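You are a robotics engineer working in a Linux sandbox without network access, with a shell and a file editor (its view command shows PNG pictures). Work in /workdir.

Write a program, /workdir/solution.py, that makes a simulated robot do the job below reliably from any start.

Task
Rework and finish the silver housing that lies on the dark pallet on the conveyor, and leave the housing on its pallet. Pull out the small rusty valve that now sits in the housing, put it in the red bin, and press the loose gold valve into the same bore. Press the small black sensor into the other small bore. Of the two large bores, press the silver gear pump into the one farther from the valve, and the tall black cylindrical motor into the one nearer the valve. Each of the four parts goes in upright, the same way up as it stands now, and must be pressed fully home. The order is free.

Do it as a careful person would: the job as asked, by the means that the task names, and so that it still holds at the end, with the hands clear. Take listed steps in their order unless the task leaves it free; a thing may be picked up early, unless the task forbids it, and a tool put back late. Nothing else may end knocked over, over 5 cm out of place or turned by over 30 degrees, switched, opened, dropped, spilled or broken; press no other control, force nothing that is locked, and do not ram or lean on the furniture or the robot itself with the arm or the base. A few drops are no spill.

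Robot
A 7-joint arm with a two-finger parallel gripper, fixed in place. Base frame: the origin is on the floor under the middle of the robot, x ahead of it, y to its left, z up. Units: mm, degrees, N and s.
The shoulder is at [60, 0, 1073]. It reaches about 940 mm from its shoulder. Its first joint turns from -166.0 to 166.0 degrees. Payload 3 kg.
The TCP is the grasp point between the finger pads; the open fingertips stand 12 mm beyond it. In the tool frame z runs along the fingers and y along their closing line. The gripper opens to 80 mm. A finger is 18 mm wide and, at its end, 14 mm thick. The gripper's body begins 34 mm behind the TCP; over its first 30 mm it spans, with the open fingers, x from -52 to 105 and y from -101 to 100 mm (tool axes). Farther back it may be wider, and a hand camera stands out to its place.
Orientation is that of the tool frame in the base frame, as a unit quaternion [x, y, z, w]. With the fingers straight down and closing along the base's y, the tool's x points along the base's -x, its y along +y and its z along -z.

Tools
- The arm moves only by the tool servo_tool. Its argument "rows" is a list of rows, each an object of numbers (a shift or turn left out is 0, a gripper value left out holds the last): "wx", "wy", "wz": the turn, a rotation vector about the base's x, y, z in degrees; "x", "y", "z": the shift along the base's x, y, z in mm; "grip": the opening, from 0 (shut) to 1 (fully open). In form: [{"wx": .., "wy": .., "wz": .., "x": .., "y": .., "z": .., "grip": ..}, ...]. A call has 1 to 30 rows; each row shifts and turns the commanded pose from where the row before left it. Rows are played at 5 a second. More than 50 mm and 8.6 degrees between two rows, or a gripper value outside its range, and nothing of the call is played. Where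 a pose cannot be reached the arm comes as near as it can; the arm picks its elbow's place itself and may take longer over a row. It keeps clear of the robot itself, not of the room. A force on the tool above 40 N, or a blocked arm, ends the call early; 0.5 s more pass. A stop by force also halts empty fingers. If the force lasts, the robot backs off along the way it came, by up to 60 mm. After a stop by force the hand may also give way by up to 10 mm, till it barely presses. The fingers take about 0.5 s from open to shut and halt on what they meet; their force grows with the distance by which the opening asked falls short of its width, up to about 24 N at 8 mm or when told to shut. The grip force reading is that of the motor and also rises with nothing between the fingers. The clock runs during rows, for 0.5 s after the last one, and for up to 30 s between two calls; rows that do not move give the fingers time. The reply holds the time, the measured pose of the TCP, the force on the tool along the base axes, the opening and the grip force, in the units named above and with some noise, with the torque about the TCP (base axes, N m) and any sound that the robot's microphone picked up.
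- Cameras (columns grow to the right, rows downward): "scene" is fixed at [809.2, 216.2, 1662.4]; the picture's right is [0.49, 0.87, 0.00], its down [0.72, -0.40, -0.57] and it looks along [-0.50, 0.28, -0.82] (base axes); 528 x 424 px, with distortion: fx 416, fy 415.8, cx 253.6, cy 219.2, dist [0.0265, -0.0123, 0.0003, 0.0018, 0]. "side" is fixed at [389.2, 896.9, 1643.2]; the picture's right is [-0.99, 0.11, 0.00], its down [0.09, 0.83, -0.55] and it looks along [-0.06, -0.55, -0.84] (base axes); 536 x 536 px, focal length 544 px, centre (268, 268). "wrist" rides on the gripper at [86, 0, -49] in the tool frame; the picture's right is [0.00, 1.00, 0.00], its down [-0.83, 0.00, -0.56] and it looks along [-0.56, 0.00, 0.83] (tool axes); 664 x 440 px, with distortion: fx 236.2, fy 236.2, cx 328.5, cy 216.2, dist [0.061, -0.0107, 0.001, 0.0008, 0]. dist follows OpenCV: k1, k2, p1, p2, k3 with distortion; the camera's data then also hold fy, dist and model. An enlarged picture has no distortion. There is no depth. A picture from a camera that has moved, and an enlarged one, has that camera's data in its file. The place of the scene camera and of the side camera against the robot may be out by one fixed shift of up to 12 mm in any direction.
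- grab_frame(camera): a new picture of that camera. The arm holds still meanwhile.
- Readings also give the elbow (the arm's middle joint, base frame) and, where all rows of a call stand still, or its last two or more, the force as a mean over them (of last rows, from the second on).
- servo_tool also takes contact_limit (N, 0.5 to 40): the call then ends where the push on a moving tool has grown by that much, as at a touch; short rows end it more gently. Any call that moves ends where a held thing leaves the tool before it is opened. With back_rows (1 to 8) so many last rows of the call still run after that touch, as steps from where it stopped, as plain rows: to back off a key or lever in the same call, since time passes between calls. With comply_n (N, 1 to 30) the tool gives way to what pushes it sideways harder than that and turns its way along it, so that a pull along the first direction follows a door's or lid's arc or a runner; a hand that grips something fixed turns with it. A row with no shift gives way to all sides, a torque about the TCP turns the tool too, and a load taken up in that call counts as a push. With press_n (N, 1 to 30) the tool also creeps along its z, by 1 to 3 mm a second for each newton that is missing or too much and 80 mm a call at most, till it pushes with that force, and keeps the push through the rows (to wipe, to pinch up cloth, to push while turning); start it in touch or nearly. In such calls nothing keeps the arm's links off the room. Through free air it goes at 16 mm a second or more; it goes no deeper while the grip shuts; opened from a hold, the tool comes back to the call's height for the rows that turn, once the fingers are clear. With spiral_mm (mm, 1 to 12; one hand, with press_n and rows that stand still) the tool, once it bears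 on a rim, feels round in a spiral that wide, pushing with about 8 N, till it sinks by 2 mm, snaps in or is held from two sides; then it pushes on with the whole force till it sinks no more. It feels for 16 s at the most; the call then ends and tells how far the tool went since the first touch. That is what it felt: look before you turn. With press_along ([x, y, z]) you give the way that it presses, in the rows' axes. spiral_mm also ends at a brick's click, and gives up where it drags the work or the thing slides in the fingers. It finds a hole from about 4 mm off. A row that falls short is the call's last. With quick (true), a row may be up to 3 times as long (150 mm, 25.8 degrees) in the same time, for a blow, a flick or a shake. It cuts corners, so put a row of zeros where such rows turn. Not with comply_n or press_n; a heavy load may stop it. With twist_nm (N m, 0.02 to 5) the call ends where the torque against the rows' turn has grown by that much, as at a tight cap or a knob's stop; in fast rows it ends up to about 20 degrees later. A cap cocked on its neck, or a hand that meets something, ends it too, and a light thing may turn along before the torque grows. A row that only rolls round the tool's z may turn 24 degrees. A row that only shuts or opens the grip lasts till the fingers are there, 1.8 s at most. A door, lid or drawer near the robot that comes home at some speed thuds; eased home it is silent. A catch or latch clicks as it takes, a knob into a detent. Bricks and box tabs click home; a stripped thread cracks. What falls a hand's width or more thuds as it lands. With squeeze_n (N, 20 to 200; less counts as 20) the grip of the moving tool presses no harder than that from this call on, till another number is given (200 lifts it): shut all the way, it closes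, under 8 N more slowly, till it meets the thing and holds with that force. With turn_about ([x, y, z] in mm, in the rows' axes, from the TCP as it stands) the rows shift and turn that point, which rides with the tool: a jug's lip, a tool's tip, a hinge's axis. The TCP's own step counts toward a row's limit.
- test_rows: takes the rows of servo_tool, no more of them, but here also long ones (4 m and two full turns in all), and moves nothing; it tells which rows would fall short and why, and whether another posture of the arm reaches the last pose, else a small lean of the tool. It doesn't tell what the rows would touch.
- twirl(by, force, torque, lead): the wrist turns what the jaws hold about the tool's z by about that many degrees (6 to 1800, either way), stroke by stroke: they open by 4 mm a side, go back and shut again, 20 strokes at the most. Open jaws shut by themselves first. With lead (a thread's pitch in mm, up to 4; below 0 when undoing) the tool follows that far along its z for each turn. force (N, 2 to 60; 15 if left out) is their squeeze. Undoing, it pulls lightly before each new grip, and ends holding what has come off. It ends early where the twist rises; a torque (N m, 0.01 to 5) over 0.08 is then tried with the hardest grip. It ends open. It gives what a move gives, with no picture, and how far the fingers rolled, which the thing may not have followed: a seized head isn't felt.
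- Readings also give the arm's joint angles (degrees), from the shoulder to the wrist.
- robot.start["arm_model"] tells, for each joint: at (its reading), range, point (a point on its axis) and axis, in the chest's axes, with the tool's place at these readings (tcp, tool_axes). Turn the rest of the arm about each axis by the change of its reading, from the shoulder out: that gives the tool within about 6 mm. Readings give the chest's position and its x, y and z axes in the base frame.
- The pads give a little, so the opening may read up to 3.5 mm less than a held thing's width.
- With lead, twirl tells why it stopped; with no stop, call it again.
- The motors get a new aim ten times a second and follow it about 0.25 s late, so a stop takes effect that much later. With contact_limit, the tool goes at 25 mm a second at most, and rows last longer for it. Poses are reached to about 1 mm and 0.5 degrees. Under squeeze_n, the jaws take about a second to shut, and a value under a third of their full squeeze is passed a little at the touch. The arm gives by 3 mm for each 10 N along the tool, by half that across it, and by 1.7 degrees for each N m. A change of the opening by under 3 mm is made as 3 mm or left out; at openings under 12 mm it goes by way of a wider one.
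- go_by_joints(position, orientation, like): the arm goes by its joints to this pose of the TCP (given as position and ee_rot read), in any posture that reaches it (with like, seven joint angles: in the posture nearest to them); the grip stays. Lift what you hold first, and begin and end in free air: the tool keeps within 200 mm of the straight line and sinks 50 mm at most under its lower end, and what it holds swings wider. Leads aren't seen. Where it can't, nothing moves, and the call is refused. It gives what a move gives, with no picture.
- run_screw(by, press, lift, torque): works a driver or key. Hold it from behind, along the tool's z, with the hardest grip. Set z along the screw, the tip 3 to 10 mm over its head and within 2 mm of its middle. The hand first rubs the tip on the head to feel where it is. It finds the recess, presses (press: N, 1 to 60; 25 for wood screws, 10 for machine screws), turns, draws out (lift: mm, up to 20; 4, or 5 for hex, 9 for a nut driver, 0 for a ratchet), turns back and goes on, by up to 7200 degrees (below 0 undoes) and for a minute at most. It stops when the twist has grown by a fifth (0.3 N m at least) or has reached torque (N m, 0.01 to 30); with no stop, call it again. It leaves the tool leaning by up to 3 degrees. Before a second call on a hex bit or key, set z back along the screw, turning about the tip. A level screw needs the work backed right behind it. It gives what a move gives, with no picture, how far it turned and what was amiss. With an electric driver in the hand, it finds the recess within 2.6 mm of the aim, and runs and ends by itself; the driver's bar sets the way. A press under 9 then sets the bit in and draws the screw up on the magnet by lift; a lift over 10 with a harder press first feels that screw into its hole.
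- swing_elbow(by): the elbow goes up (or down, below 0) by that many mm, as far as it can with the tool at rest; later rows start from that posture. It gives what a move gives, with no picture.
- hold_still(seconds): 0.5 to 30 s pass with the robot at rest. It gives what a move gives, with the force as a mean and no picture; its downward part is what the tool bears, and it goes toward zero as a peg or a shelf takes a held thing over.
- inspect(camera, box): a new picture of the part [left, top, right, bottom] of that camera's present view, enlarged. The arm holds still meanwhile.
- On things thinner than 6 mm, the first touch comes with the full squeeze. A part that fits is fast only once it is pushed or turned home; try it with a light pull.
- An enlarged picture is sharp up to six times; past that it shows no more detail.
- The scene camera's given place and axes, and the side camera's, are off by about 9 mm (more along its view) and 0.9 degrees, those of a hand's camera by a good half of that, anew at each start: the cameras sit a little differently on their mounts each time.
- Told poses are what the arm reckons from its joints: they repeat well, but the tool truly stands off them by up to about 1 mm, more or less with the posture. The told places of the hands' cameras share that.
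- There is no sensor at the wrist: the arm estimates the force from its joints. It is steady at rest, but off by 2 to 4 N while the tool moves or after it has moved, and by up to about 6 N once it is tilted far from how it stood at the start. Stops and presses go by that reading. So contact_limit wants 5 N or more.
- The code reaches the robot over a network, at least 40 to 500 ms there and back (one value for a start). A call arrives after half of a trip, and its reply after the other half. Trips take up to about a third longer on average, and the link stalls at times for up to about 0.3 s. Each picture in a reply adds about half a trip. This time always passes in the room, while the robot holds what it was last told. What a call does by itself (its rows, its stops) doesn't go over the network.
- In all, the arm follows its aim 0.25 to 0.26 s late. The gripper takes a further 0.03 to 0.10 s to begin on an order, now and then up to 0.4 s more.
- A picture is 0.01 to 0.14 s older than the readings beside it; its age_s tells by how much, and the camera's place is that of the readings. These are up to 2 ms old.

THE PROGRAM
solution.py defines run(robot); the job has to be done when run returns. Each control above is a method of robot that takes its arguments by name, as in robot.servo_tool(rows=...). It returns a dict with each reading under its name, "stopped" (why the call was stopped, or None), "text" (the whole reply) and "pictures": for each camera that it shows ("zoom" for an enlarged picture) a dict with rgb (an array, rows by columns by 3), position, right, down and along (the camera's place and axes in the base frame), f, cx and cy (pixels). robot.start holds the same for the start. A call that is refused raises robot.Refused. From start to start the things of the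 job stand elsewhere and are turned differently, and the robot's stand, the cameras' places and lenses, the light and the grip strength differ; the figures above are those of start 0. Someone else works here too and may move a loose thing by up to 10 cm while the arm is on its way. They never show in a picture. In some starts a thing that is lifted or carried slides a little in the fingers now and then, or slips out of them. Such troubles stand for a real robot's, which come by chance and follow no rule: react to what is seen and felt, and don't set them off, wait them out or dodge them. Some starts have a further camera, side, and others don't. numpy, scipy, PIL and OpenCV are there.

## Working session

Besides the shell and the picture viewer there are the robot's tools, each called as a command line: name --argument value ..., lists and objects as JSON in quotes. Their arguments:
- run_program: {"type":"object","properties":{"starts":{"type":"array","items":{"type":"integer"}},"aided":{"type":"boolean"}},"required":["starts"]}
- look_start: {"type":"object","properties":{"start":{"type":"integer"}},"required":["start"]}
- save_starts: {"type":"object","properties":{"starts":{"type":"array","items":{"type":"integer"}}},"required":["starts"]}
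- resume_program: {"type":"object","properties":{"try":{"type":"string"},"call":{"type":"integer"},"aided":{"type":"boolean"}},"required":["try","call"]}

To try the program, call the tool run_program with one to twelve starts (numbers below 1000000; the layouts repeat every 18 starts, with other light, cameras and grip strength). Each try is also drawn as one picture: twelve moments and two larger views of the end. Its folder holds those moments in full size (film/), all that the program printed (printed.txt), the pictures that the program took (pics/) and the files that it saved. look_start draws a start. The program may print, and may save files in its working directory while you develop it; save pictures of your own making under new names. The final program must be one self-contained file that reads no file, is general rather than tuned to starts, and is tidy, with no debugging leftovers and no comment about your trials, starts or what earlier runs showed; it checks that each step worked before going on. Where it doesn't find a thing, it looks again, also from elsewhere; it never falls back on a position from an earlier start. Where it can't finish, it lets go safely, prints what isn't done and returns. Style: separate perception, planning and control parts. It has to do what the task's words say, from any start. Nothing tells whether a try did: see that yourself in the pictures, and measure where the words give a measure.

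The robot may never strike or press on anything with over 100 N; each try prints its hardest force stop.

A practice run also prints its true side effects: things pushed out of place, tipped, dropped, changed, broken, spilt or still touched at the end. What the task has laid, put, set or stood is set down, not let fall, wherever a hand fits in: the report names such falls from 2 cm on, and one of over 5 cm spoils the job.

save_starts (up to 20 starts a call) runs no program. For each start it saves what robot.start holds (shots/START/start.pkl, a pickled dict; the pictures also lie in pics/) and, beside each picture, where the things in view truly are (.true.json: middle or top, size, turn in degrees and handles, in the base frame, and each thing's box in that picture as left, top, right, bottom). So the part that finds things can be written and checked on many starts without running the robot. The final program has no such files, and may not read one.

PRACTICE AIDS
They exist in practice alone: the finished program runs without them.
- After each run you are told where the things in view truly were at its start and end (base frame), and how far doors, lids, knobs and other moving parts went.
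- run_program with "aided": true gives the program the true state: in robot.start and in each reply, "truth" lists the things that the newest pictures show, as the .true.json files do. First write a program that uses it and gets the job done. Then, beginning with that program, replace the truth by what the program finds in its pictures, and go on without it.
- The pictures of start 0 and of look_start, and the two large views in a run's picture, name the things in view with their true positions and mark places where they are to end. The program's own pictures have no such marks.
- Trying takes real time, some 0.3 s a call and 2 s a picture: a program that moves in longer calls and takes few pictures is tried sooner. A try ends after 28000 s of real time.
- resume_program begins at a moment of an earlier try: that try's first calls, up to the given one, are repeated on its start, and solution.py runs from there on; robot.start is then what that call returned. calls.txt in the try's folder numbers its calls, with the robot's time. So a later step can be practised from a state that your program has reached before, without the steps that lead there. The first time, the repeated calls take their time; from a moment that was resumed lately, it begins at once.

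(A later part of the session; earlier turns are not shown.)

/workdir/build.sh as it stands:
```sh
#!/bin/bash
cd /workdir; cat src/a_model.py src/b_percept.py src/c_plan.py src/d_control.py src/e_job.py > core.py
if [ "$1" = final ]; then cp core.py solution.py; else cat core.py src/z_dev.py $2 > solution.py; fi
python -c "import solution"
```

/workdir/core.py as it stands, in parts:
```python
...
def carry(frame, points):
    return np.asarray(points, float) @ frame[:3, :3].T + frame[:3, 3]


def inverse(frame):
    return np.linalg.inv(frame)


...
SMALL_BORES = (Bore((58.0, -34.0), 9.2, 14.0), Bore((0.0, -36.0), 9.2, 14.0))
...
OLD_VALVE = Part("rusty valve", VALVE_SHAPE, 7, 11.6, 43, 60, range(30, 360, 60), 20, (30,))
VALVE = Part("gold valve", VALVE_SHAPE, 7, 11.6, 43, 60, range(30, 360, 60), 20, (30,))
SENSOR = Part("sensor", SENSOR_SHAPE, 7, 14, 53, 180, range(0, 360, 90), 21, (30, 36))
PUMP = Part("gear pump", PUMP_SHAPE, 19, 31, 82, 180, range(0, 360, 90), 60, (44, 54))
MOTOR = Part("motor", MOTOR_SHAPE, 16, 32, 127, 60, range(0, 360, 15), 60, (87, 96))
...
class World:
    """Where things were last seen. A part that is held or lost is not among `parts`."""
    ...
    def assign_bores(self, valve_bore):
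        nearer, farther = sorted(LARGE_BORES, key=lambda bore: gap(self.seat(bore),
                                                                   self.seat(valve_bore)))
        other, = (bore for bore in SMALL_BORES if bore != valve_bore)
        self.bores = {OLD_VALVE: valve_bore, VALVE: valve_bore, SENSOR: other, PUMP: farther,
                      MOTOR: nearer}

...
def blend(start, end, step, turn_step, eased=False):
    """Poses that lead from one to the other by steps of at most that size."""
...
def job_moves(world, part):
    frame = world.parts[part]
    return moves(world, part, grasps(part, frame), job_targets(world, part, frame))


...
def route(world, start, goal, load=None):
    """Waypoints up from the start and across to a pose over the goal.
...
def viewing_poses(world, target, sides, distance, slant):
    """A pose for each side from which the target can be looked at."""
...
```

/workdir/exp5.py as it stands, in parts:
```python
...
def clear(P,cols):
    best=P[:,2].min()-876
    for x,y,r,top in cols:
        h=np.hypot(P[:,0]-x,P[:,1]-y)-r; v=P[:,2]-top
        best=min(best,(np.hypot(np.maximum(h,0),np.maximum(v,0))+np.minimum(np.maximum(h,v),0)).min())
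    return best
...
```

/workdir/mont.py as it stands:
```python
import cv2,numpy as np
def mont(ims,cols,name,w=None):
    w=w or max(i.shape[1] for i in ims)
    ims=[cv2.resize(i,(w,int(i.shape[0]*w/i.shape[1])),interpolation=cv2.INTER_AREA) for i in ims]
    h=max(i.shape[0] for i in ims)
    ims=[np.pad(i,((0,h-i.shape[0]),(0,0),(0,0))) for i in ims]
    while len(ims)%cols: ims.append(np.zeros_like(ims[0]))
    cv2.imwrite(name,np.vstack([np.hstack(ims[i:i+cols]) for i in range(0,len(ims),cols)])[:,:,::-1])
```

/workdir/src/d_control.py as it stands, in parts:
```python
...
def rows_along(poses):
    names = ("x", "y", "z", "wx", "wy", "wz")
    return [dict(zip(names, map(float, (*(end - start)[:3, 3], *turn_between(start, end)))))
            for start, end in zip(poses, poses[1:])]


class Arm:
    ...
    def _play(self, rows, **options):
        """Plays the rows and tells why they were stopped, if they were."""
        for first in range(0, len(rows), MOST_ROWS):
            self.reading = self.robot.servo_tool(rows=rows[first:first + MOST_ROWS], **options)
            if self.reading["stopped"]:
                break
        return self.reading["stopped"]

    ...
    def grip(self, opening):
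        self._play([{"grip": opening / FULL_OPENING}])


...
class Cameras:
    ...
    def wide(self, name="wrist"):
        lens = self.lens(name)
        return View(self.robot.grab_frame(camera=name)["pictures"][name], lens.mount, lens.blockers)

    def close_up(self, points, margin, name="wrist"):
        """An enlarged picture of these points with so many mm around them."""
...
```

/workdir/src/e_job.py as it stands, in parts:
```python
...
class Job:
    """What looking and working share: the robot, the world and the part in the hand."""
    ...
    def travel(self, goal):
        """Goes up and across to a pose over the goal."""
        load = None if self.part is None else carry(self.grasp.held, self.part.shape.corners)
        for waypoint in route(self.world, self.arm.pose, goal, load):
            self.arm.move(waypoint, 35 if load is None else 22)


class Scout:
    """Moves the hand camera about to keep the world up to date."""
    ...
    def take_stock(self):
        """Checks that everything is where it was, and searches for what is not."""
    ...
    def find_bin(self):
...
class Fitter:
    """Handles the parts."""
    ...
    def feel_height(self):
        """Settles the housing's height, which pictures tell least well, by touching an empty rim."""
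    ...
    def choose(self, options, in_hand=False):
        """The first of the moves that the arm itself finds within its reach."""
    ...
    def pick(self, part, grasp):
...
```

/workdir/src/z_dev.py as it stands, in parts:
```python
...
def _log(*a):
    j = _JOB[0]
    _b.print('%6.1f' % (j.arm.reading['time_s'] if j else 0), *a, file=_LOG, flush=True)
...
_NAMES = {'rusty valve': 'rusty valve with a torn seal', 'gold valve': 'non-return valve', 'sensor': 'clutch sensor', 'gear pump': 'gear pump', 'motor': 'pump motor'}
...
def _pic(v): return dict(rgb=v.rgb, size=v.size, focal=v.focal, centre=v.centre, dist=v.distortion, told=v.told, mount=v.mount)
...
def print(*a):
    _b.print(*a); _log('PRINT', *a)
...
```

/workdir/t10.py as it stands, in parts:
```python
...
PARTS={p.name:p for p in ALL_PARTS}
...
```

```bash
cd /workdir && for s in 3 4; do echo == $s; grep -n -B7 -A3 "PRINT Setback" runs/011_start$s/log.txt | cut -c1-200; done; echo == 9; head -22 runs/011_start9/log.txt | cut -c1-160; echo; grep -H "touch\|!!" runs/011_start{4,6}/log.txt | cut -c1-200; echo slides; grep -H "held" runs/011_start*/log.txt | grep -v "foot change \[-\?0\. *-\?0\. *-\?0\.\]" | cut -c6-200
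```

```text
== 3
79- 247.9 move cost 0.2 [-79.9 -94.9 56.0 az224.9 t-0.0 r0.0] [-45.0 5.0 78.0 az239.9 t0.0 r-0.0] cpu0.0
80- 254.5   sight_standing gear pump 0.51 (-79.8 -95.2 0.0|y180 l0.0) moved 0.3 err [ 0.9 -0.3  0.4] tilt 0 #38 cpu0.9
81- 257.5   sight_standing gear pump 0.53 (-79.6 -95.1 0.0|y0 l0.0) moved 0.2 err [ 1.1 -0.4  0.4] tilt 0 #39 cpu0.8
82- 263.3   feel False [-79.9 -95.7 56.1 az224.8 t-0.1 r-0.2] goal [-79.6 -95.1 56.0 az224.9 t-0.0 r0.0] [0.4, -0.5, 2.6] 74.0
83- 267.9   grip 0 60.0 [-79.8 -95.2 55.9 az224.8 t0.0 r-0.3]
84- 270.1   held gear pump 0.51 (-78.7 -94.9 34.7|y0 l0.7) foot change [0. 0. 0.] err [ 0.5 -0.5  0.1] tilt 1 #40 cpu0.3
85- 274.1   !! [-50.2 -8.5 125.4 az238.2 t-0.0 r-0.3] ['stopped in row 7: the held thing left the tool; the commanded pose is now the measured one']
86: 274.1 PRINT Setback: a move was stopped: stopped in row 7: the held thing left the tool; the commanded pose is now the measured one
87- 278.6   housing True [219.54 571.91 876.38] -45.23
88- 278.6   sight_standing motor 0.81 (-79.8 94.2 -0.0|y60 l0.0) moved 0.4 err [-0.8 -3.1  0.9] tilt 0 #41 cpu0.2
89- 278.6   sight_standing gold valve 0.87 (58.2 -33.4 22.0|y-60 l0.0) moved 0.4 err [-0.2 -0.9  0.9] tilt 0 #42 cpu0.2
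== 4
60- 197.7 move cost 5.4 [-11.8 106.1 43.4 az188.4 t10.0 r0.0] [0.0 -36.0 65.4 az188.4 t10.0 r-0.0] cpu0.0
61- 205.9   sight_standing sensor 0.76 (-12.1 106.8 0.0|y144 l0.0) moved 0.7 err [-1.1  0.4  0.1] tilt 0 #29 cpu0.4
62- 209.0   sight_standing sensor 0.81 (-12.1 107.0 0.0|y144 l0.0) moved 0.2 err [-1.   0.6  0.1] tilt 0 #30 cpu0.4
63- 213.8   feel False [-12.2 107.2 42.8 az188.2 t9.9 r-0.0] goal [-12.1 107.0 43.4 az188.4 t10.0 r0.0] [-0.6, -1.3, 0.7] 40.0
64- 219.2   grip 0 22.1 [-12.4 107.5 42.8 az188.4 t9.8 r0.1]
65- 221.4   held sensor 0.39 (-12.6 106.7 35.6|y143 l0.4) foot change [0. 0. 0.] err [-1.4 -1.4 -0.3] tilt 2 #31 cpu0.2
66- 225.5   !! [-8.9 72.9 157.6 az188.4 t10.0 r-0.4] ['heard: thud', 'stopped in row 4: the held thing left the tool; the commanded pose is now the measured one']
67: 225.5 PRINT Setback: a move was stopped: stopped in row 4: the held thing left the tool; the commanded pose is now the measured one
68- 230.8   housing True [289.05 431.15 875.59] -44.91
69- 230.8   sight_standing motor 0.83 (-79.5 94.1 0.0|y60 l0.0) moved 0.1 err [-2.8 -2.   0.1] tilt 0 #32 cpu0.2
70- 230.8   sight_standing gear pump 0.56 (-79.8 -94.9 0.0|y-0 l0.0) moved 0.2 err [-0.4 -0.7 -0.4] tilt 0 #33 cpu0.8
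== 9
   0.0 sight_housing 0.84 [260.6 503.  861.5] -45.7 cpu0.2
   6.0 sight_housing 0.32 [297.7 505.3 860.1] -43.8 cpu0.2
   8.8 sight_housing 0.33 [300.6 510.5 865.5] -44.3 cpu0.2
  12.2 sight_housing 0.27 [295.3 502.8 860.7] -44.8 cpu0.2
  17.0 sight_housing 0.30 [297.  497.1 865.2] -44.9 cpu0.2
  23.9 sight_housing 0.35 [294.2 516.6 863.7] -42.7 cpu0.2
  28.0 sight_housing 0.28 [287.  509.  863.2] -41.9 cpu0.2
  32.2 sight_housing 0.47 [341.8 448.4 868.3] -68.4 cpu0.2
  32.2 PRINT Setback: the views of the housing do not agree
  34.0 sight_housing 0.84 [260.2 503.5 862.1] -45.7 cpu0.2
  45.4 sight_housing 0.63 [290.7 501.7 882.4] -44.2 cpu0.2
  48.2 sight_housing 0.75 [284.3 495.2 885.6] -44.4 cpu0.2
  51.6 sight_housing 0.77 [290.1 501.2 889.5] -44.5 cpu0.2
  56.4 sight_housing 0.73 [285.  502.1 889.4] -44.5 cpu0.2
  63.2 sight_housing 0.72 [290.2 495.5 887.1] -44.4 cpu0.2
  67.4 sight_housing 0.86 [292.5 499.9 888.4] -44.3 cpu0.2
  71.7 sight_housing 0.88 [292.  504.  888.3] -44.4 cpu0.2
  71.7 calibrate 0.76 [289.1 501.9 877.1] -45.14 [ 2.6 -3.7 11.5] [-0.1  -0.5   0.53]
  85.8   sight_standing motor 0.74 (-79.9 94.5 0.0|y61 l0.0) moved 1.7 err [-2.3 -1.8  1.6] tilt 0 #1 cpu0.1
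  85.8   sight_standing gear pump 0.58 (-79.8 -95.1 0.0|y-180 l0.0) moved 1.7 err [-0.6  0.4  1.1] tilt 0 #2 cpu0.6
  85.8   sight_standing sensor 0.79 (32.9 -97.0 -0.0|y-89 l0.0) moved 1.0 err [-1.5  0.2  1.6] tilt 0 #3 cpu0.4
  85.8   sight_standing rusty valve 0.82 (57.8 -34.2 22.0|y180 l0.0) moved 0.3 err [-1.4 -0.2  1.6] tilt 0 #4 cpu0.2

runs/011_start4/log.txt:  67.3 touch None rise -0.2
runs/011_start4/log.txt: 192.8 touch gold valve rise -0.0
runs/011_start4/log.txt: 225.5   !! [-8.9 72.9 157.6 az188.4 t10.0 r-0.4] ['heard: thud', 'stopped in row 4: the held thing left the tool; the commanded pose is now the measured one']
runs/011_start4/log.txt: 358.6 touch gear pump rise -0.3
runs/011_start4/log.txt: 486.8 touch motor rise -0.1
runs/011_start6/log.txt:  70.1 touch None rise -0.9
runs/011_start6/log.txt: 193.0 touch gold valve rise -0.2
runs/011_start6/log.txt: 262.3 touch sensor rise -0.1
runs/011_start6/log.txt: 335.9 touch gear pump rise -0.2
runs/011_start6/log.txt: 402.6 touch motor rise 0.2
slides
011_start13/log.txt: 295.7   held motor 0.69 (35.0 16.3 117.0|y-57 l1.2) foot change [-1.2 -1.6 -6.5] err [-0.7 -2.5  0.9] tilt 1 #51 cpu0.2
011_start2/log.txt: 306.2   held motor 0.64 (35.3 17.5 122.7|y-60 l0.3) foot change [ 0.6 -0.7 -1.4] err [-1.4 -0.8 -0.5] tilt 0 #51 cpu0.2
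011_start2/log.txt: 308.9   held motor 0.71 (35.1 18.3 66.1|y-60 l0.2) foot change [-0.4  0.4  1.7] err [-1.6 -2.1 -0.1] tilt 0 #52 cpu0.2
011_start3/log.txt: 202.1   held sensor 0.61 (-24.6 95.7 35.8|y170 l2.0) foot change [ 0.9 -1.2  1.1] err [-1.7  1.6  1.6] tilt 1 #30 cpu0.2
011_start3/log.txt: 274.1   !! [-50.2 -8.5 125.4 az238.2 t-0.0 r-0.3] ['stopped in row 7: the held thing left the tool; the commanded pose is now the measured one']
011_start3/log.txt: 274.1 PRINT Setback: a move was stopped: stopped in row 7: the held thing left the tool; the commanded pose is now the measured one
011_start4/log.txt: 174.0   held gold valve 0.68 (56.7 -34.0 22.0|y58 l1.2) foot change [-1.1  0.   0.2] err [-1.6 -0.4 -1. ] tilt 0 #24 cpu0.2
011_start4/log.txt: 225.5   !! [-8.9 72.9 157.6 az188.4 t10.0 r-0.4] ['heard: thud', 'stopped in row 4: the held thing left the tool; the commanded pose is now the measured one']
011_start4/log.txt: 225.5 PRINT Setback: a move was stopped: stopped in row 4: the held thing left the tool; the commanded pose is now the measured one
```

```bash
cd /workdir && ls runs/011_start3/film runs/011_start3/pics | head -40; grep -c . runs/011_start3/calls.txt; grep -n "27[0-9]\.[0-9] s" runs/011_start3/calls.txt; grep -n "22[0-9]\.[0-9] s" runs/011_start4/calls.txt; sed -n 90,110p runs/011_start3/log.txt | cut -c1-170
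```

```text
runs/011_start3/film:
00_0s.png
01_22s.png
02_49s.png
03_69s.png
04_98s.png
05_122s.png
06_168s.png
07_214s.png
08_266s.png
09_337s.png
10_421s.png
11_499s.png

runs/011_start3/pics:
000_scene.json
000_scene.png
000_side.json
000_side.png
000_wrist.json
000_wrist.png
001_scene.json
001_scene.png
002_wrist.json
002_wrist.png
003_side.json
003_side.png
004_zoom.json
004_zoom.png
007_zoom.json
007_zoom.png
009_zoom.json
009_zoom.png
012_zoom.json
012_zoom.png
014_zoom.json
014_zoom.png
017_zoom.json
017_zoom.png
019_zoom.json
289
167:167 270.1 s servo_tool
168:168 270.3 s inspect
169:169 272.1 s servo_tool
170:170 274.1 s servo_tool
171:171 275.5 s servo_tool
172:172 276.9 s servo_tool
173:173 278.6 s servo_tool
174:174 278.9 s inspect
175:175 279.3 s inspect
176:176 279.9 s inspect
135:135 221.4 s servo_tool
136:136 221.7 s inspect
137:137 224.1 s servo_tool
138:138 225.5 s servo_tool
139:139 226.6 s servo_tool
140:140 228.0 s servo_tool
 278.6   sight_standing sensor 0.73 (1.2 -36.8 22.0|y170 l0.0) moved 0.4 err [ 0.2 -0.8  0.9] tilt 0 #43 cpu0.4
 286.0   sight_standing gear pump 0.10 (-12.7 79.0 -0.0|y89 l0.0) moved 6.1 err [240.7  69.5  12.4] tilt 90 #44 cpu0.8
 292.9   sight_standing gear pump 0.06 (-12.6 78.2 -0.0|y-180 l0.0) moved 6.5 err [240.2  69.   12.4] tilt 90 #45 cpu0.9
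 297.0   sight_standing gear pump 0.05 (-108.2 -109.5 -0.0|y-65 l0.0) moved 2.7 err [39.6  4.6 12.4] tilt 90 #46 cpu0.9
 301.1   sight_standing gear pump 0.10 (-106.7 -109.6 0.0|y-106 l0.0) moved 3.1 err [40.6  3.5 12.4] tilt 90 #47 cpu0.9
 307.2   sight_standing gear pump 0.01 (-115.7 116.5 0.0|y26 l0.0) moved 3.9 err [194.7 169.1  12.4] tilt 90 #48 cpu0.9
 317.6   sight_standing gear pump 0.11 (-115.8 105.5 -0.0|y-168 l0.0) moved 7.2 err [186.9 161.4  12.4] tilt 90 #49 cpu0.6
 317.6   sight_standing gear pump 0.15 (-45.2 10.5 22.0|y-170 l0.0) moved 5.5 err [169.1  44.4  34.4] tilt 90 #50 cpu0.9
 326.7   sight_standing gear pump 0.18 (-45.2 3.7 22.0|y-179 l0.0) moved 1.3 err [164.3  39.6  34.4] tilt 90 #51 cpu0.8
 342.8   sight_standing gear pump 0.08 (-102.8 -103.5 0.0|y-102 l0.0) moved 4.4 err [47.6  5.  12.4] tilt 90 #52 cpu0.7
 352.9   sight_standing gear pump 0.09 (-92.6 -105.2 -0.0|y-96 l0.0) moved 6.7 err [53.6 -3.5 12.4] tilt 90 #53 cpu0.8
 352.9   sight_standing gear pump 0.05 (-13.1 65.5 0.0|y-179 l0.0) moved 6.0 err [230.8  60.4  12.4] tilt 90 #54 cpu0.8
 358.0   sight_standing gear pump 0.09 (-21.9 73.8 -0.0|y0 l0.0) moved 6.8 err [230.5  72.4  12.4] tilt 90 #55 cpu0.8
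 361.9   sight_standing gear pump 0.06 (-120.1 -96.1 0.0|y-133 l0.0) moved 5.7 err [40.7 22.5 12.4] tilt 90 #56 cpu0.9
 365.9   sight_standing gear pump 0.07 (-110.8 -103.1 -0.0|y105 l0.0) moved 6.5 err [42.3 11.  12.4] tilt 90 #57 cpu0.8
 365.9   sight_standing gear pump 0.15 (-44.8 -1.1 22.0|y-61 l0.0) moved 6.1 err [161.2  36.   34.4] tilt 90 #58 cpu0.8
 371.2   sight_standing gear pump 0.19 (-45.1 3.5 22.0|y-179 l0.0) moved 1.5 err [164.3  39.4  34.4] tilt 90 #59 cpu0.9
 371.2 NEXT motor cpu0.2
 371.2 move cost 0.0 [-79.8 94.2 99.0 az225.1 t-0.0 r0.0] [35.0 18.0 121.0 az225.1 t-0.0 r0.0] cpu0.2
 374.7   sight_standing motor 0.77 (-80.4 95.5 0.0|y-120 l0.0) moved 1.5 err [-0.3 -1.7  0.9] tilt 0 #60 cpu0.2
 376.5   sight_standing motor 0.77 (-80.3 95.3 0.0|y60 l0.0) moved 0.2 err [-0.4 -2.   0.9] tilt 0 #61 cpu0.2
```

```bash
cd /workdir && python - <<'EOF'
import cv2,glob,json
from mont import mont
ims=[]
for s,c in((3,171),(4,139)):
    fs=[f for f in sorted(glob.glob(f'runs/011_start{s}/pics/*_wrist.png')) if int(f.split('/')[-1][:3])>c][:2]
    print(fs)
    ims+=[cv2.imread(f)[...,::-1] for f in fs]
mont(ims,2,'view/fall.png',800)
EOF
```

```text
['runs/011_start3/pics/210_wrist.png', 'runs/011_start3/pics/212_wrist.png']
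['runs/011_start4/pics/176_wrist.png', 'runs/011_start4/pics/178_wrist.png']
```

View /workdir/view/fall.png

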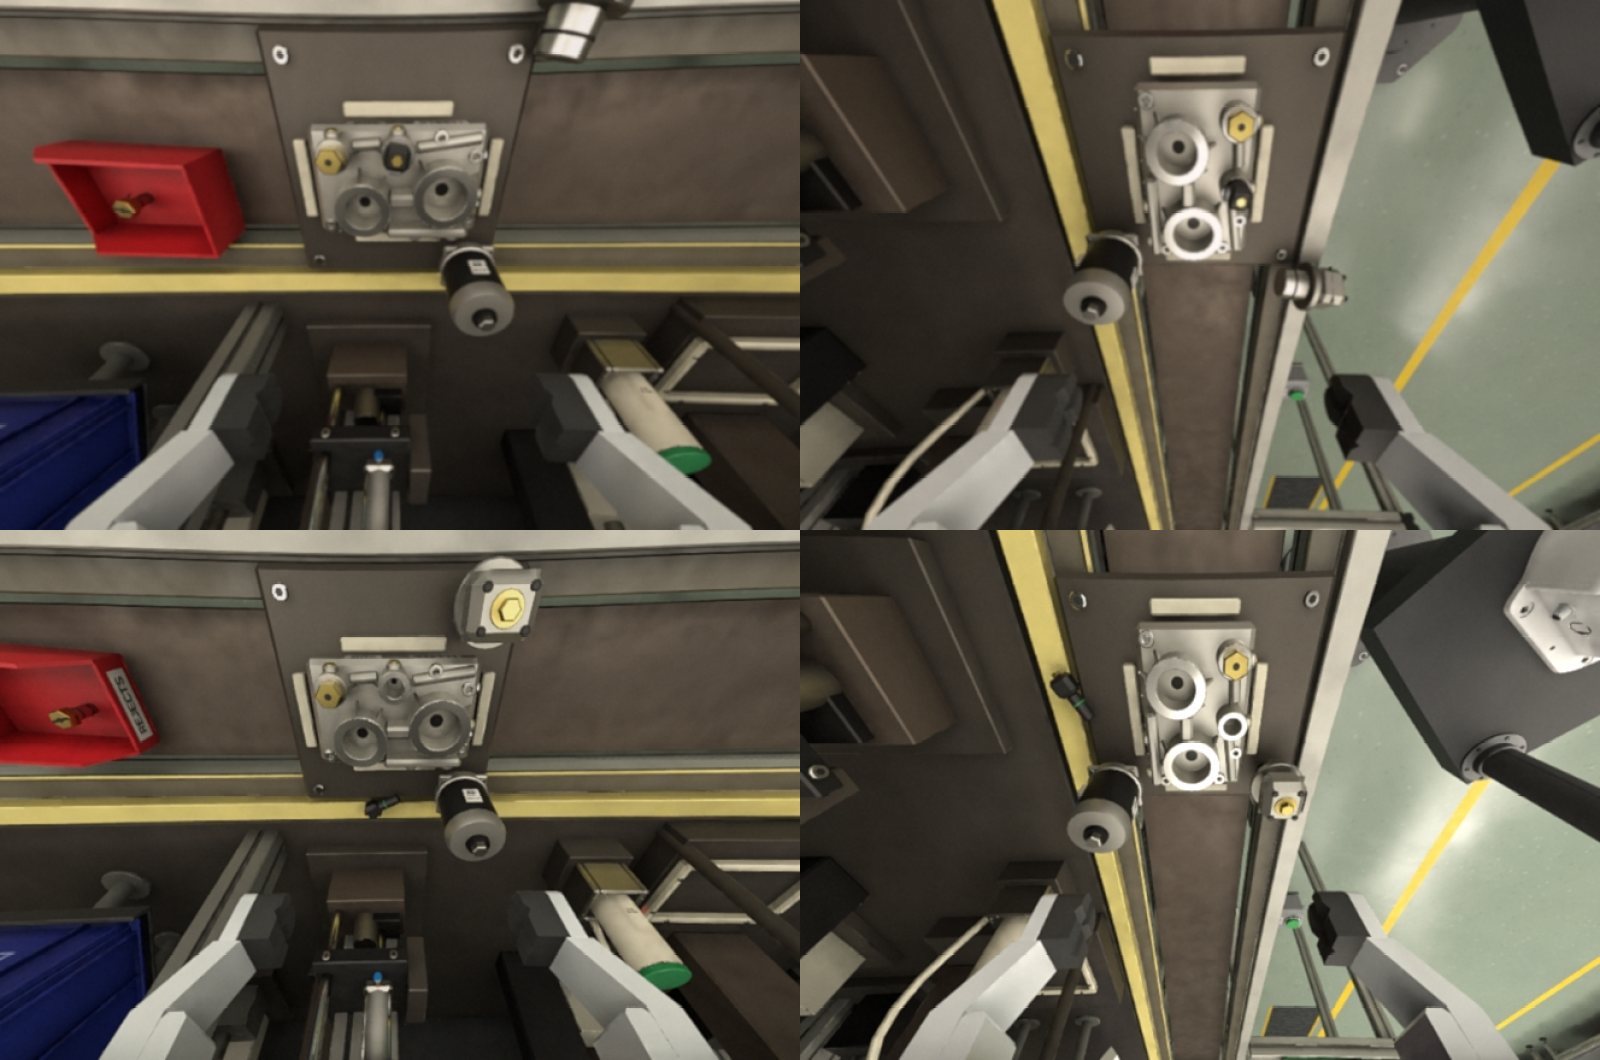

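```bash
cd /workdir && python - <<'EOF'
import json,glob
f=sorted(glob.glob('shots/3/pics/*.true.json'))[0]
d=json.load(open(f)); d=d if isinstance(d,list) else d.get('things',d)
for t in d[:4]: print(t)
EOF
cat > x_drop.py <<'EOF'


def _run(robot):
    job = Job(robot); scout = Scout(job); fitter = Fitter(job, scout); arm = job.arm
    rng = np.random.default_rng(int(abs(robot.start['joints'][0] * 1000)) if 'joints' in robot.start else int(robot.start['pictures']['scene']['rgb'].sum()))
    for _ in range(3):
        try: scout.take_stock(); break
        except Setback: pass
    fitter.feel_height(); scout.find_bin(); w = job.world
    def poses():
        out = []
        for x, side, dist, slant in ((0, 0, 330, 30), (0, 90, 320, 25), (0, -60, 320, 25), (260, 0, 330, 30), (-260, 0, 330, 30)):
            out += viewing_poses(w, carry(w.conveyor, (x, 0, 0)), [side], dist, slant)
        return out
    P = poses()
    def survey():
        out = []
        for tool in P:
            job.travel(tool); arm.move(tool, tolerance=0.5); out.append(_pic(job.cameras.wide()))
        return out
    data = dict(housing=w.housing, bin=w.bin, refs=survey(), first={p.name: f for p, f in w.parts.items()}, cases=[])
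    order = [VALVE, SENSOR, PUMP, MOTOR]; rng.shuffle(order)
    for part in [OLD_VALVE] + order:
        try:
            move = fitter.choose(job_moves(w, part)); fitter.pick(part, move.grasp)
            legs = route(w, arm.pose, move.release, carry(job.grasp.held, part.shape.corners))
            arm.move(legs[0], 22)
            rows = rows_along([arm.pose, *blend(arm.pose, legs[-1], 22, 7.5, eased=True)])[:30]
            k = int(rng.integers(0, len(rows))); rows[k]['grip'] = min(1, (part.width + 8) / 80)
            arm._play(rows[:k + 3])
        except Setback as e: _log('setback', e)
        job.part = None; w.parts.pop(part, None)
        job.travel(arm.pose); arm.grip(80); _TRUTH.clear()
        views = survey(); job.cameras.wide('scene')
        t = _TRUTH.get(_NAMES[part.name]); near = []
        if t:
            c = np.array(t['centre'], float)
            _b.print(part.name, np.round(carry(inverse(w.conveyor), c)), t['tilt'])
            if c[2] > 700:
                for tool in viewing_poses(w, c, (0, 70, -60), 190, 25):
                    job.travel(tool); near.append(_pic(job.cameras.close_up(c[None], part.height / 2 + 20)))
        else: _b.print(part.name, 'gone')
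        data['cases'].append(dict(part=part.name, truth=dict(_TRUTH), views=views, near=near, known={p.name: f for p, f in w.parts.items()}))
    _REC.clear(); _pk.dump(data, open('drops.pkl', 'wb'))
EOF
./build.sh dev x_drop.py
```

```text
{'name': 'rusty valve with a torn seal', 'centre': [236.0, 508.0, 919.0], 'size': [23.0, 20.0, 43.0], 'yaw': -45.0, 'tilt': 0, 'foot_top_z': [898.0, 941.0], 'box': [236, 228, 252, 244]}
{'name': 'red reject bin', 'centre': [459.0, 385.0, 849.0], 'size': [110.0, 170.0, 78.0], 'yaw': 43.0, 'tilt': 0, 'foot_top_z': [810.0, 888.0], 'box': [249, 123, 357, 222]}
{'name': 'non-return valve', 'centre': [343.0, 583.0, 897.0], 'size': [23.0, 20.0, 43.0], 'yaw': -45.0, 'tilt': 0, 'foot_top_z': [876.0, 919.0], 'box': [184, 189, 198, 214]}
{'name': 'valve bore of housing four four one six', 'top': [236.0, 508.0, 898.0], 'size': [18.0, 18.0], 'yaw': -45.0}
```

run_program --starts '[20,23,24,27,29,30,34,35]' --aided true

```text
start 20: the program ran to its end; ended at 534 s after 298 calls; force stops 0; side effects: sensor m was not pressed home; pump m was not pressed home; picture: runs/012_start20/film.png
truly, at the start (base frame, mm): rusty valve with a torn seal middle [413.0, 472.0, 919.0], turned -45.0 degrees; red reject bin middle [682.0, 251.0, 849.0], turned 61.0 degrees; non-return valve middle [520.0, 548.0, 897.0], turned -45.0 degrees; valve bore of housing four four one six top [413.0, 472.0, 898.0], turned -45.0 degrees; clutch sensor middle [484.0, 608.0, 902.0], turned 169.0 degrees; sensor bore of housing four four one six top [371.0, 512.0, 898.0], turned -45.0 degrees; gear pump middle [272.0, 527.0, 917.0], turned -45.0 degrees; pump bore of housing four four one six top [368.0, 573.0, 898.0], turned -45.0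 degrees; pump motor middle [408.0, 663.0, 939.0], turned -45.0 degrees; motor bore of housing four four one six top [433.0, 525.0, 898.0], turned -45.0 degrees; valve-fitted housing middle [396.0, 537.0, 901.0], turned -45.0 degrees; hanging air screwdriver four middle [710.0, 407.0, 1352.0], slid to -0.0 (shut 0.0, open 200.0); workpiece pallet middle [396.0, 537.0, 874.0], turned -45.0 degrees
truly, at the end (base frame, mm): rusty valve with a torn seal middle [592.0, 368.0, 819.0], turned 6.0 degrees; red reject bin middle [682.0, 251.0, 849.0], turned 61.0 degrees; non-return valve middle [548.0, 547.0, 885.0], turned -74.0 degrees; valve bore of housing four four one six top [413.0, 472.0, 898.0], turned -45.0 degrees; clutch sensor middle [510.0, 550.0, 886.0], turned -177.0 degrees; sensor bore of housing four four one six top [370.0, 512.0, 898.0], turned -45.0 degrees; gear pump middle [566.0, 627.0, 896.0], turned -88.0 degrees; pump bore of housing four four one six top [367.0, 573.0, 898.0], turned -45.0 degrees; pump motor middle [408.0, 664.0, 940.0], turned -44.0 degrees; motor bore of housing four four one six top [433.0, 525.0, 898.0], turned -45.0 degrees; valve-fitted housing middle [396.0, 537.0, 901.0], turned -45.0 degrees; workpiece pallet middle [396.0, 537.0, 874.0], turned -45.0 degrees; grease cartridge middle [368.0, 933.0, 965.0], turned -45.0 degrees; hanging air screwdriver four middle [710.0, 407.0, 1352.0], slid to -0.0 (shut 0.0, open 200.0); raw casting middle [915.0, 420.0, 1018.0], turned -45.0 degrees; parts crate middle [956.0, 461.0, 1127.0], turned -45.0 degrees
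truly, parts that move: hanging air screwdriver four slides from 0 (shut) to 200 (open) mm: -0 at the start, -0 to -0 on the way, -0 at the end
rusty valve [259.  17. -57.] 84
sensor [73. 88. 10.] 90
gold valve [102. 113.   9.] 84
motor [-79.  97.  63.] 0
gear pump [ 58. 183.  20.] 62

start 23: the program ran to its end; ended at 520 s after 316 calls; force stops 0; side effects: line rejects was pushed out of place; sensor m was not pressed home; valve u3 was not pressed home; pump m was not pressed home; picture: runs/012_start23/film.png
truly, at the start (base frame, mm): rusty valve with a torn seal middle [342.0, 472.0, 919.0], turned -45.0 degrees; red reject bin middle [676.0, 192.0, 849.0], turned 46.0 degrees; non-return valve middle [449.0, 548.0, 897.0], turned -45.0 degrees; valve bore of housing four four one six top [342.0, 472.0, 898.0], turned -45.0 degrees; clutch sensor middle [400.0, 598.0, 902.0], turned -45.0 degrees; sensor bore of housing four four one six top [300.0, 512.0, 898.0], turned -45.0 degrees; gear pump middle [202.0, 527.0, 917.0], turned -45.0 degrees; pump bore of housing four four one six top [297.0, 573.0, 898.0], turned -45.0 degrees; pump motor middle [354.0, 653.0, 939.0], turned -130.0 degrees; motor bore of housing four four one six top [363.0, 525.0, 898.0], turned -45.0 degrees; hanging air screwdriver four middle [639.0, 407.0, 1352.0], slid to -0.0 (shut 0.0, open 200.0)
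truly, at the end (base frame, mm): rusty valve with a torn seal middle [454.0, 346.0, 819.0], turned -114.0 degrees; red reject bin middle [716.0, 141.0, 849.0], turned 38.0 degrees; non-return valve middle [320.0, 482.0, 907.0], turned -22.0 degrees; valve bore of housing four four one six top [342.0, 472.0, 898.0], turned -45.0 degrees; clutch sensor middle [300.0, 511.0, 924.0], turned -48.0 degrees; sensor bore of housing four four one six top [300.0, 512.0, 898.0], turned -45.0 degrees; gear pump middle [252.0, 553.0, 939.0], turned -45.0 degrees; pump bore of housing four four one six top [297.0, 573.0, 898.0], turned -45.0 degrees; pump motor middle [652.0, 240.0, 838.0], turned 133.0 degrees; motor bore of housing four four one six top [363.0, 525.0, 898.0], turned -45.0 degrees; raw casting middle [844.0, 420.0, 1018.0], turned -45.0 degrees; parts crate middle [886.0, 461.0, 1127.0], turned -45.0 degrees; raw casting middle [913.0, 489.0, 1070.0], turned -45.0 degrees; hanging air screwdriver four middle [639.0, 407.0, 1352.0], slid to -0.0 (shut 0.0, open 200.0)
truly, parts that move: hanging air screwdriver four slides from 0 (shut) to 200 (open) mm: -0 at the start, -0 to -0 on the way, -0 at the end
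rusty valve [226. -44. -57.] 84
gold valve [ 35. -43.  31.] 82
gear pump [-63. -41.  63.] 0
sensor [  0. -37.  48.] 0
motor [440.  21. -38.] 90

start 24: the program ran to its end; ended at 468 s after 328 calls; force stops 0; side effects: pump m was not pressed home; valve u3 was not pressed home; picture: runs/012_start24/film.png
truly, at the start (base frame, mm): rusty valve with a torn seal middle [307.0, 508.0, 919.0], turned -45.0 degrees; red reject bin middle [457.0, 413.0, 849.0], turned 132.0 degrees; non-return valve middle [414.0, 583.0, 897.0], turned -45.0 degrees; valve bore of housing four four one six top [307.0, 508.0, 898.0], turned -45.0 degrees; clutch sensor middle [386.0, 635.0, 902.0], turned 124.0 degrees; sensor bore of housing four four one six top [264.0, 547.0, 898.0], turned -45.0 degrees; gear pump middle [166.0, 562.0, 917.0], turned -45.0 degrees; pump bore of housing four four one six top [262.0, 608.0, 898.0], turned -45.0 degrees; pump motor middle [302.0, 698.0, 939.0], turned -45.0 degrees; motor bore of housing four four one six top [327.0, 561.0, 898.0], turned -45.0 degrees; valve-fitted housing middle [290.0, 573.0, 901.0], turned -45.0 degrees; workpiece pallet middle [290.0, 573.0, 874.0], turned -45.0 degrees
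truly, at the end (base frame, mm): rusty valve with a torn seal middle [456.0, 360.0, 823.0], turned -55.0 degrees; red reject bin middle [457.0, 413.0, 849.0], turned 132.0 degrees; non-return valve middle [402.0, 576.0, 897.0], turned -45.0 degrees; valve bore of housing four four one six top [307.0, 508.0, 898.0], turned -45.0 degrees; clutch sensor middle [386.0, 635.0, 902.0], turned 124.0 degrees; sensor bore of housing four four one six top [264.0, 547.0, 898.0], turned -45.0 degrees; gear pump middle [173.0, 565.0, 917.0], turned -47.0 degrees; pump bore of housing four four one six top [262.0, 608.0, 898.0], turned -45.0 degrees; pump motor middle [305.0, 693.0, 939.0], turned -45.0 degrees; motor bore of housing four four one six top [327.0, 561.0, 898.0], turned -45.0 degrees; valve-fitted housing middle [290.0, 573.0, 901.0], turned -45.0 degrees; workpiece pallet middle [290.0, 573.0, 874.0], turned -45.0 degrees; grease cartridge middle [262.0, 969.0, 965.0], turned -45.0 degrees; hanging air screwdriver four middle [604.0, 443.0, 1352.0], slid to -0.0 (shut 0.0, open 200.0)
truly, parts that move: hanging air screwdriver four slides from 0 (shut) to 200 (open) mm: -0 at the start, -0 to -0 on the way, -0 at the end; hanging air screwdriver three slides from 0 (shut) to 200 (open) mm: -0 at the start, -0 to -0 on the way, -0 at the end
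rusty valve [268. -34. -53.] 84
gold valve [77. 81. 21.] 0
gear pump [-78. -87.  41.] 0
motor [-74.  97.  63.] 0
sensor [ 25. 112.  26.] 0

start 27: the program ran to its end; ended at 446 s after 301 calls; force stops 0; side effects: sensor m was not pressed home; valve u3 was not pressed home; pump m was not pressed home; picture: runs/012_start27/film.png
truly, at the start (base frame, mm): rusty valve with a torn seal middle [307.0, 437.0, 919.0], turned -45.0 degrees; red reject bin middle [547.0, 283.0, 849.0], turned -145.0 degrees; non-return valve middle [414.0, 513.0, 897.0], turned -45.0 degrees; valve bore of housing four four one six top [307.0, 437.0, 898.0], turned -45.0 degrees; clutch sensor middle [245.0, 410.0, 902.0], turned -134.0 degrees; sensor bore of housing four four one six top [264.0, 477.0, 898.0], turned -45.0 degrees; gear pump middle [166.0, 491.0, 917.0], turned -45.0 degrees; pump bore of housing four four one six top [262.0, 537.0, 898.0], turned -45.0 degrees; pump motor middle [302.0, 627.0, 939.0], turned -45.0 degrees; motor bore of housing four four one six top [327.0, 490.0, 898.0], turned -45.0 degrees; hanging air screwdriver four middle [604.0, 372.0, 1352.0], slid to -0.0 (shut 0.0, open 200.0); valve-fitted housing middle [290.0, 502.0, 901.0], turned -45.0 degrees; workpiece pallet middle [290.0, 502.0, 874.0], turned -45.0 degrees
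truly, at the end (base frame, mm): red reject bin middle [547.0, 283.0, 849.0], turned -145.0 degrees; non-return valve middle [389.0, 493.0, 897.0], turned -44.0 degrees; valve bore of housing four four one six top [307.0, 437.0, 898.0], turned -45.0 degrees; clutch sensor middle [244.0, 410.0, 902.0], turned -133.0 degrees; sensor bore of housing four four one six top [264.0, 477.0, 898.0], turned -45.0 degrees; gear pump middle [166.0, 491.0, 917.0], turned -46.0 degrees; pump bore of housing four four one six top [262.0, 537.0, 898.0], turned -45.0 degrees; pump motor middle [463.0, 598.0, 888.0], turned 45.0 degrees; motor bore of housing four four one six top [327.0, 490.0, 898.0], turned -45.0 degrees; valve-fitted housing middle [290.0, 502.0, 901.0], turned -45.0 degrees; workpiece pallet middle [290.0, 502.0, 874.0], turned -45.0 degrees; grease cartridge middle [262.0, 898.0, 965.0], turned -45.0 degrees
truly, parts that move: hanging air screwdriver four slides from 0 (shut) to 200 (open) mm: -0 at the start, -0 to -0 on the way, -0 at the end
rusty valve [124. -28. -45.] 0
gold valve [77. 62. 21.] 0
sensor [ 30. -99.  26.] 0
motor [ 57. 189.  12.] 90
gear pump [-82. -95.  41.] 0

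start 29: the program ran to its end; ended at 429 s after 290 calls; force stops 0; side effects: pump m was not pressed home; valve u3 was not pressed home; sensor m was not pressed home; picture: runs/012_start29/film.png
truly, at the start (base frame, mm): rusty valve with a torn seal middle [448.0, 508.0, 919.0], turned -45.0 degrees; red reject bin middle [629.0, 375.0, 849.0], turned -45.0 degrees; non-return valve middle [555.0, 583.0, 897.0], turned -45.0 degrees; valve bore of housing four four one six top [448.0, 508.0, 898.0], turned -45.0 degrees; clutch sensor middle [383.0, 485.0, 902.0], turned -161.0 degrees; sensor bore of housing four four one six top [406.0, 547.0, 898.0], turned -45.0 degrees; gear pump middle [308.0, 562.0, 917.0], turned -45.0 degrees; pump bore of housing four four one six top [403.0, 608.0, 898.0], turned -45.0 degrees; pump motor middle [443.0, 698.0, 939.0], turned -45.0 degrees; motor bore of housing four four one six top [469.0, 561.0, 898.0], turned -45.0 degrees; valve-fitted housing middle [431.0, 573.0, 901.0], turned -45.0 degrees; workpiece pallet middle [431.0, 573.0, 874.0], turned -45.0 degrees
truly, at the end (base frame, mm): rusty valve with a torn seal middle [475.0, 482.0, 909.0], turned -42.0 degrees; red reject bin middle [629.0, 375.0, 849.0], turned -45.0 degrees; non-return valve middle [567.0, 554.0, 885.0], turned -170.0 degrees; valve bore of housing four four one six top [448.0, 506.0, 898.0], turned -44.0 degrees; clutch sensor middle [331.0, 484.0, 887.0], turned -179.0 degrees; sensor bore of housing four four one six top [405.0, 545.0, 898.0], turned -44.0 degrees; gear pump middle [602.0, 667.0, 895.0], turned -107.0 degrees; pump bore of housing four four one six top [401.0, 606.0, 898.0], turned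 -44.0 degrees; pump motor middle [450.0, 864.0, 891.0], turned -31.0 degrees; motor bore of housing four four one six top [468.0, 560.0, 898.0], turned -44.0 degrees; valve-fitted housing middle [430.0, 571.0, 901.0], turned -44.0 degrees; workpiece pallet middle [431.0, 573.0, 874.0], turned -45.0 degrees; parts crate middle [992.0, 497.0, 1127.0], turned -45.0 degrees
rusty valve [ 94. -34.  33.] 0
gear pump [ 55. 187.  19.] 64
sensor [ -10. -133.   11.] 90
motor [-192.  221.   15.] 91
gold valve [109.  82.   9.] 84

start 30: the program ran to its end; ended at 441 s after 315 calls; force stops 0; side effects: pump m was not pressed home; valve u3 was not pressed home; picture: runs/012_start30/film.png
truly, at the start (base frame, mm): rusty valve with a torn seal middle [378.0, 508.0, 919.0], turned -45.0 degrees; red reject bin middle [603.0, 322.0, 849.0], turned -37.0 degrees; non-return valve middle [484.0, 583.0, 897.0], turned -45.0 degrees; valve bore of housing four four one six top [378.0, 508.0, 898.0], turned -45.0 degrees; clutch sensor middle [431.0, 638.0, 902.0], turned 165.0 degrees; sensor bore of housing four four one six top [335.0, 547.0, 898.0], turned -45.0 degrees; gear pump middle [237.0, 562.0, 917.0], turned -45.0 degrees; pump bore of housing four four one six top [332.0, 608.0, 898.0], turned -45.0 degrees; pump motor middle [373.0, 698.0, 939.0], turned -45.0 degrees; motor bore of housing four four one six top [398.0, 561.0, 898.0], turned -45.0 degrees; valve-fitted housing middle [361.0, 573.0, 901.0], turned -45.0 degrees; workpiece pallet middle [361.0, 573.0, 874.0], turned -45.0 degrees
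truly, at the end (base frame, mm): red reject bin middle [605.0, 321.0, 849.0], turned -36.0 degrees; non-return valve middle [458.0, 564.0, 897.0], turned -45.0 degrees; valve bore of housing four four one six top [378.0, 508.0, 898.0], turned -45.0 degrees; clutch sensor middle [434.0, 633.0, 902.0], turned 166.0 degrees; sensor bore of housing four four one six top [335.0, 547.0, 898.0], turned -45.0 degrees; gear pump middle [238.0, 562.0, 917.0], turned -45.0 degrees; pump bore of housing four four one six top [332.0, 608.0, 898.0], turned -45.0 degrees; pump motor middle [419.0, 883.0, 889.0], turned -68.0 degrees; motor bore of housing four four one six top [398.0, 561.0, 898.0], turned -45.0 degrees; valve-fitted housing middle [361.0, 573.0, 901.0], turned -45.0 degrees; workpiece pallet middle [361.0, 573.0, 874.0], turned -45.0 degrees
rusty valve [373. -41. -53.] 84
gear pump [-81. -93.  41.] 0
gold valve [75. 62. 21.] 0
motor [-175.  263.   13.] 90
sensor [10. 95. 26.] 0

start 34: the program ran to its end; ended at 549 s after 312 calls; force stops 0; side effects: sensor m was not pressed home; pump m was not pressed home; valve u3 was not pressed home; picture: runs/012_start34/film.png
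truly, at the start (base frame, mm): rusty valve with a torn seal middle [342.0, 402.0, 919.0], turned -45.0 degrees; red reject bin middle [650.0, 173.0, 849.0], turned -143.0 degrees; non-return valve middle [449.0, 477.0, 897.0], turned -45.0 degrees; valve bore of housing four four one six top [342.0, 402.0, 898.0], turned -45.0 degrees; clutch sensor middle [402.0, 541.0, 902.0], turned 165.0 degrees; sensor bore of housing four four one six top [300.0, 441.0, 898.0], turned -45.0 degrees; gear pump middle [202.0, 456.0, 917.0], turned -45.0 degrees; pump bore of housing four four one six top [297.0, 502.0, 898.0], turned -45.0 degrees; pump motor middle [337.0, 592.0, 939.0], turned -45.0 degrees; motor bore of housing four four one six top [363.0, 455.0, 898.0], turned -45.0 degrees; hanging air screwdriver four middle [639.0, 337.0, 1352.0], slid to -0.0 (shut 0.0, open 200.0)
truly, at the end (base frame, mm): rusty valve with a torn seal middle [621.0, 218.0, 823.0], turned 12.0 degrees; red reject bin middle [649.0, 173.0, 849.0], turned -143.0 degrees; non-return valve middle [444.0, 473.0, 897.0], turned -45.0 degrees; valve bore of housing four four one six top [342.0, 402.0, 898.0], turned -45.0 degrees; clutch sensor middle [403.0, 540.0, 902.0], turned 165.0 degrees; sensor bore of housing four four one six top [300.0, 441.0, 898.0], turned -45.0 degrees; gear pump middle [202.0, 456.0, 917.0], turned -45.0 degrees; pump bore of housing four four one six top [297.0, 502.0, 898.0], turned -45.0 degrees; pump motor middle [337.0, 589.0, 939.0], turned -45.0 degrees; motor bore of housing four four one six top [363.0, 455.0, 898.0], turned -45.0 degrees; valve-fitted housing middle [325.0, 467.0, 901.0], turned -45.0 degrees; workpiece pallet middle [325.0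, 467.0, 874.0], turned -45.0 degrees
truly, parts that move: hanging air screwdriver four slides from 0 (shut) to 200 (open) mm: -0 at the start, -0 to -0 on the way, -0 at the end
rusty valve [384.  33. -53.] 84
gear pump [-80. -95.  41.] 0
gold valve [79. 88. 21.] 0
sensor [  3. 107.  26.] 0
motor [-79.  95.  63.] 0

start 35: the program ran to its end; ended at 461 s after 314 calls; force stops 0; side effects: valve u3 was not pressed home; sensor m was not pressed home; pump m was not pressed home; picture: runs/012_start35/film.png
truly, at the start (base frame, mm): rusty valve with a torn seal middle [448.0, 508.0, 919.0], turned -45.0 degrees; red reject bin middle [622.0, 397.0, 849.0], turned -119.0 degrees; non-return valve middle [555.0, 583.0, 897.0], turned -45.0 degrees; valve bore of housing four four one six top [448.0, 508.0, 898.0], turned -45.0 degrees; clutch sensor middle [488.0, 649.0, 902.0], turned -59.0 degrees; sensor bore of housing four four one six top [406.0, 547.0, 898.0], turned -45.0 degrees; gear pump middle [308.0, 562.0, 917.0], turned -45.0 degrees; pump bore of housing four four one six top [403.0, 608.0, 898.0], turned -45.0 degrees; pump motor middle [443.0, 698.0, 939.0], turned -45.0 degrees; motor bore of housing four four one six top [469.0, 561.0, 898.0], turned -45.0 degrees
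truly, at the end (base frame, mm): red reject bin middle [624.0, 396.0, 849.0], turned -119.0 degrees; non-return valve middle [539.0, 587.0, 897.0], turned -39.0 degrees; valve bore of housing four four one six top [448.0, 508.0, 898.0], turned -45.0 degrees; clutch sensor middle [483.0, 643.0, 902.0], turned -59.0 degrees; sensor bore of housing four four one six top [406.0, 547.0, 898.0], turned -45.0 degrees; gear pump middle [291.0, 514.0, 905.0], turned -47.0 degrees; pump bore of housing four four one six top [403.0, 608.0, 898.0], turned -45.0 degrees; pump motor middle [443.0, 698.0, 939.0], turned -44.0 degrees; motor bore of housing four four one six top [469.0, 561.0, 898.0], turned -45.0 degrees; valve-fitted housing middle [431.0, 573.0, 901.0], turned -45.0 degrees; workpiece pallet middle [431.0, 573.0, 874.0], turned -45.0 degrees
truly, parts that move: hanging air screwdriver four slides from 0 (shut) to 200 (open) mm: -0 at the start, -0 to -0 on the way, -0 at the end
rusty valve [120. -54. -57.] 84
sensor [-14.  87.  26.] 0
gear pump [ -58. -140.   29.] 90
motor [-81.  97.  63.] 0
gold valve [65. 87. 21.] 180
```

```bash
cd /workdir && export OMP_NUM_THREADS=1 && cat > drops.py <<'EOF'
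import pickle, glob, numpy as np
from core import *
from t10 import mkview, draw, PARTS
NAMES={'rusty valve': 'rusty valve with a torn seal', 'gold valve': 'non-return valve', 'sensor': 'clutch sensor', 'gear pump': 'gear pump', 'motor': 'pump motor'}
def cases(pattern='runs/012_*'):
    for f in sorted(glob.glob(pattern+'/drops.pkl')):
        D=pickle.load(open(f,'rb'))
        for c in D['cases']:
            t=c['truth'].get(NAMES[c['part']])
            if not t: continue
            w=World(D['housing'],{PARTS[n]:fr for n,fr in c['known'].items()},D['bin']); w.assign_bores(SMALL_BORES[0])
            yield f.split('/')[1][9:],PARTS[c['part']],t,w,c,D
EOF
python - <<'EOF'
from drops import *
from mont import mont
import cv2
ims=[]
for s,p,t,w,c,D in cases():
    if t['tilt']>5 and p is not OLD_VALVE and c['near']:
        im=(255*(c['near'][0]['rgb']/255)**.7).astype(np.uint8); cv2.putText(im,f'{s} {p.name}',(4,30),0,1,(0,255,0),2); ims.append(im)
    elif t['tilt']>5 and p is not OLD_VALVE: print('no near',s,p.name)
mont(ims,4,'view/fall.png',400)
for s,p,t,w,c,D in cases():
    if s=='29' and p is VALVE: mont([(255*(v['rgb']/255)**.7).astype(np.uint8) for v in c['views'][:4]],2,'view/fall2.png',800)
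EOF
```

```text
no near 27 motor
no near 29 gear pump
no near 29 motor
no near 30 motor
```

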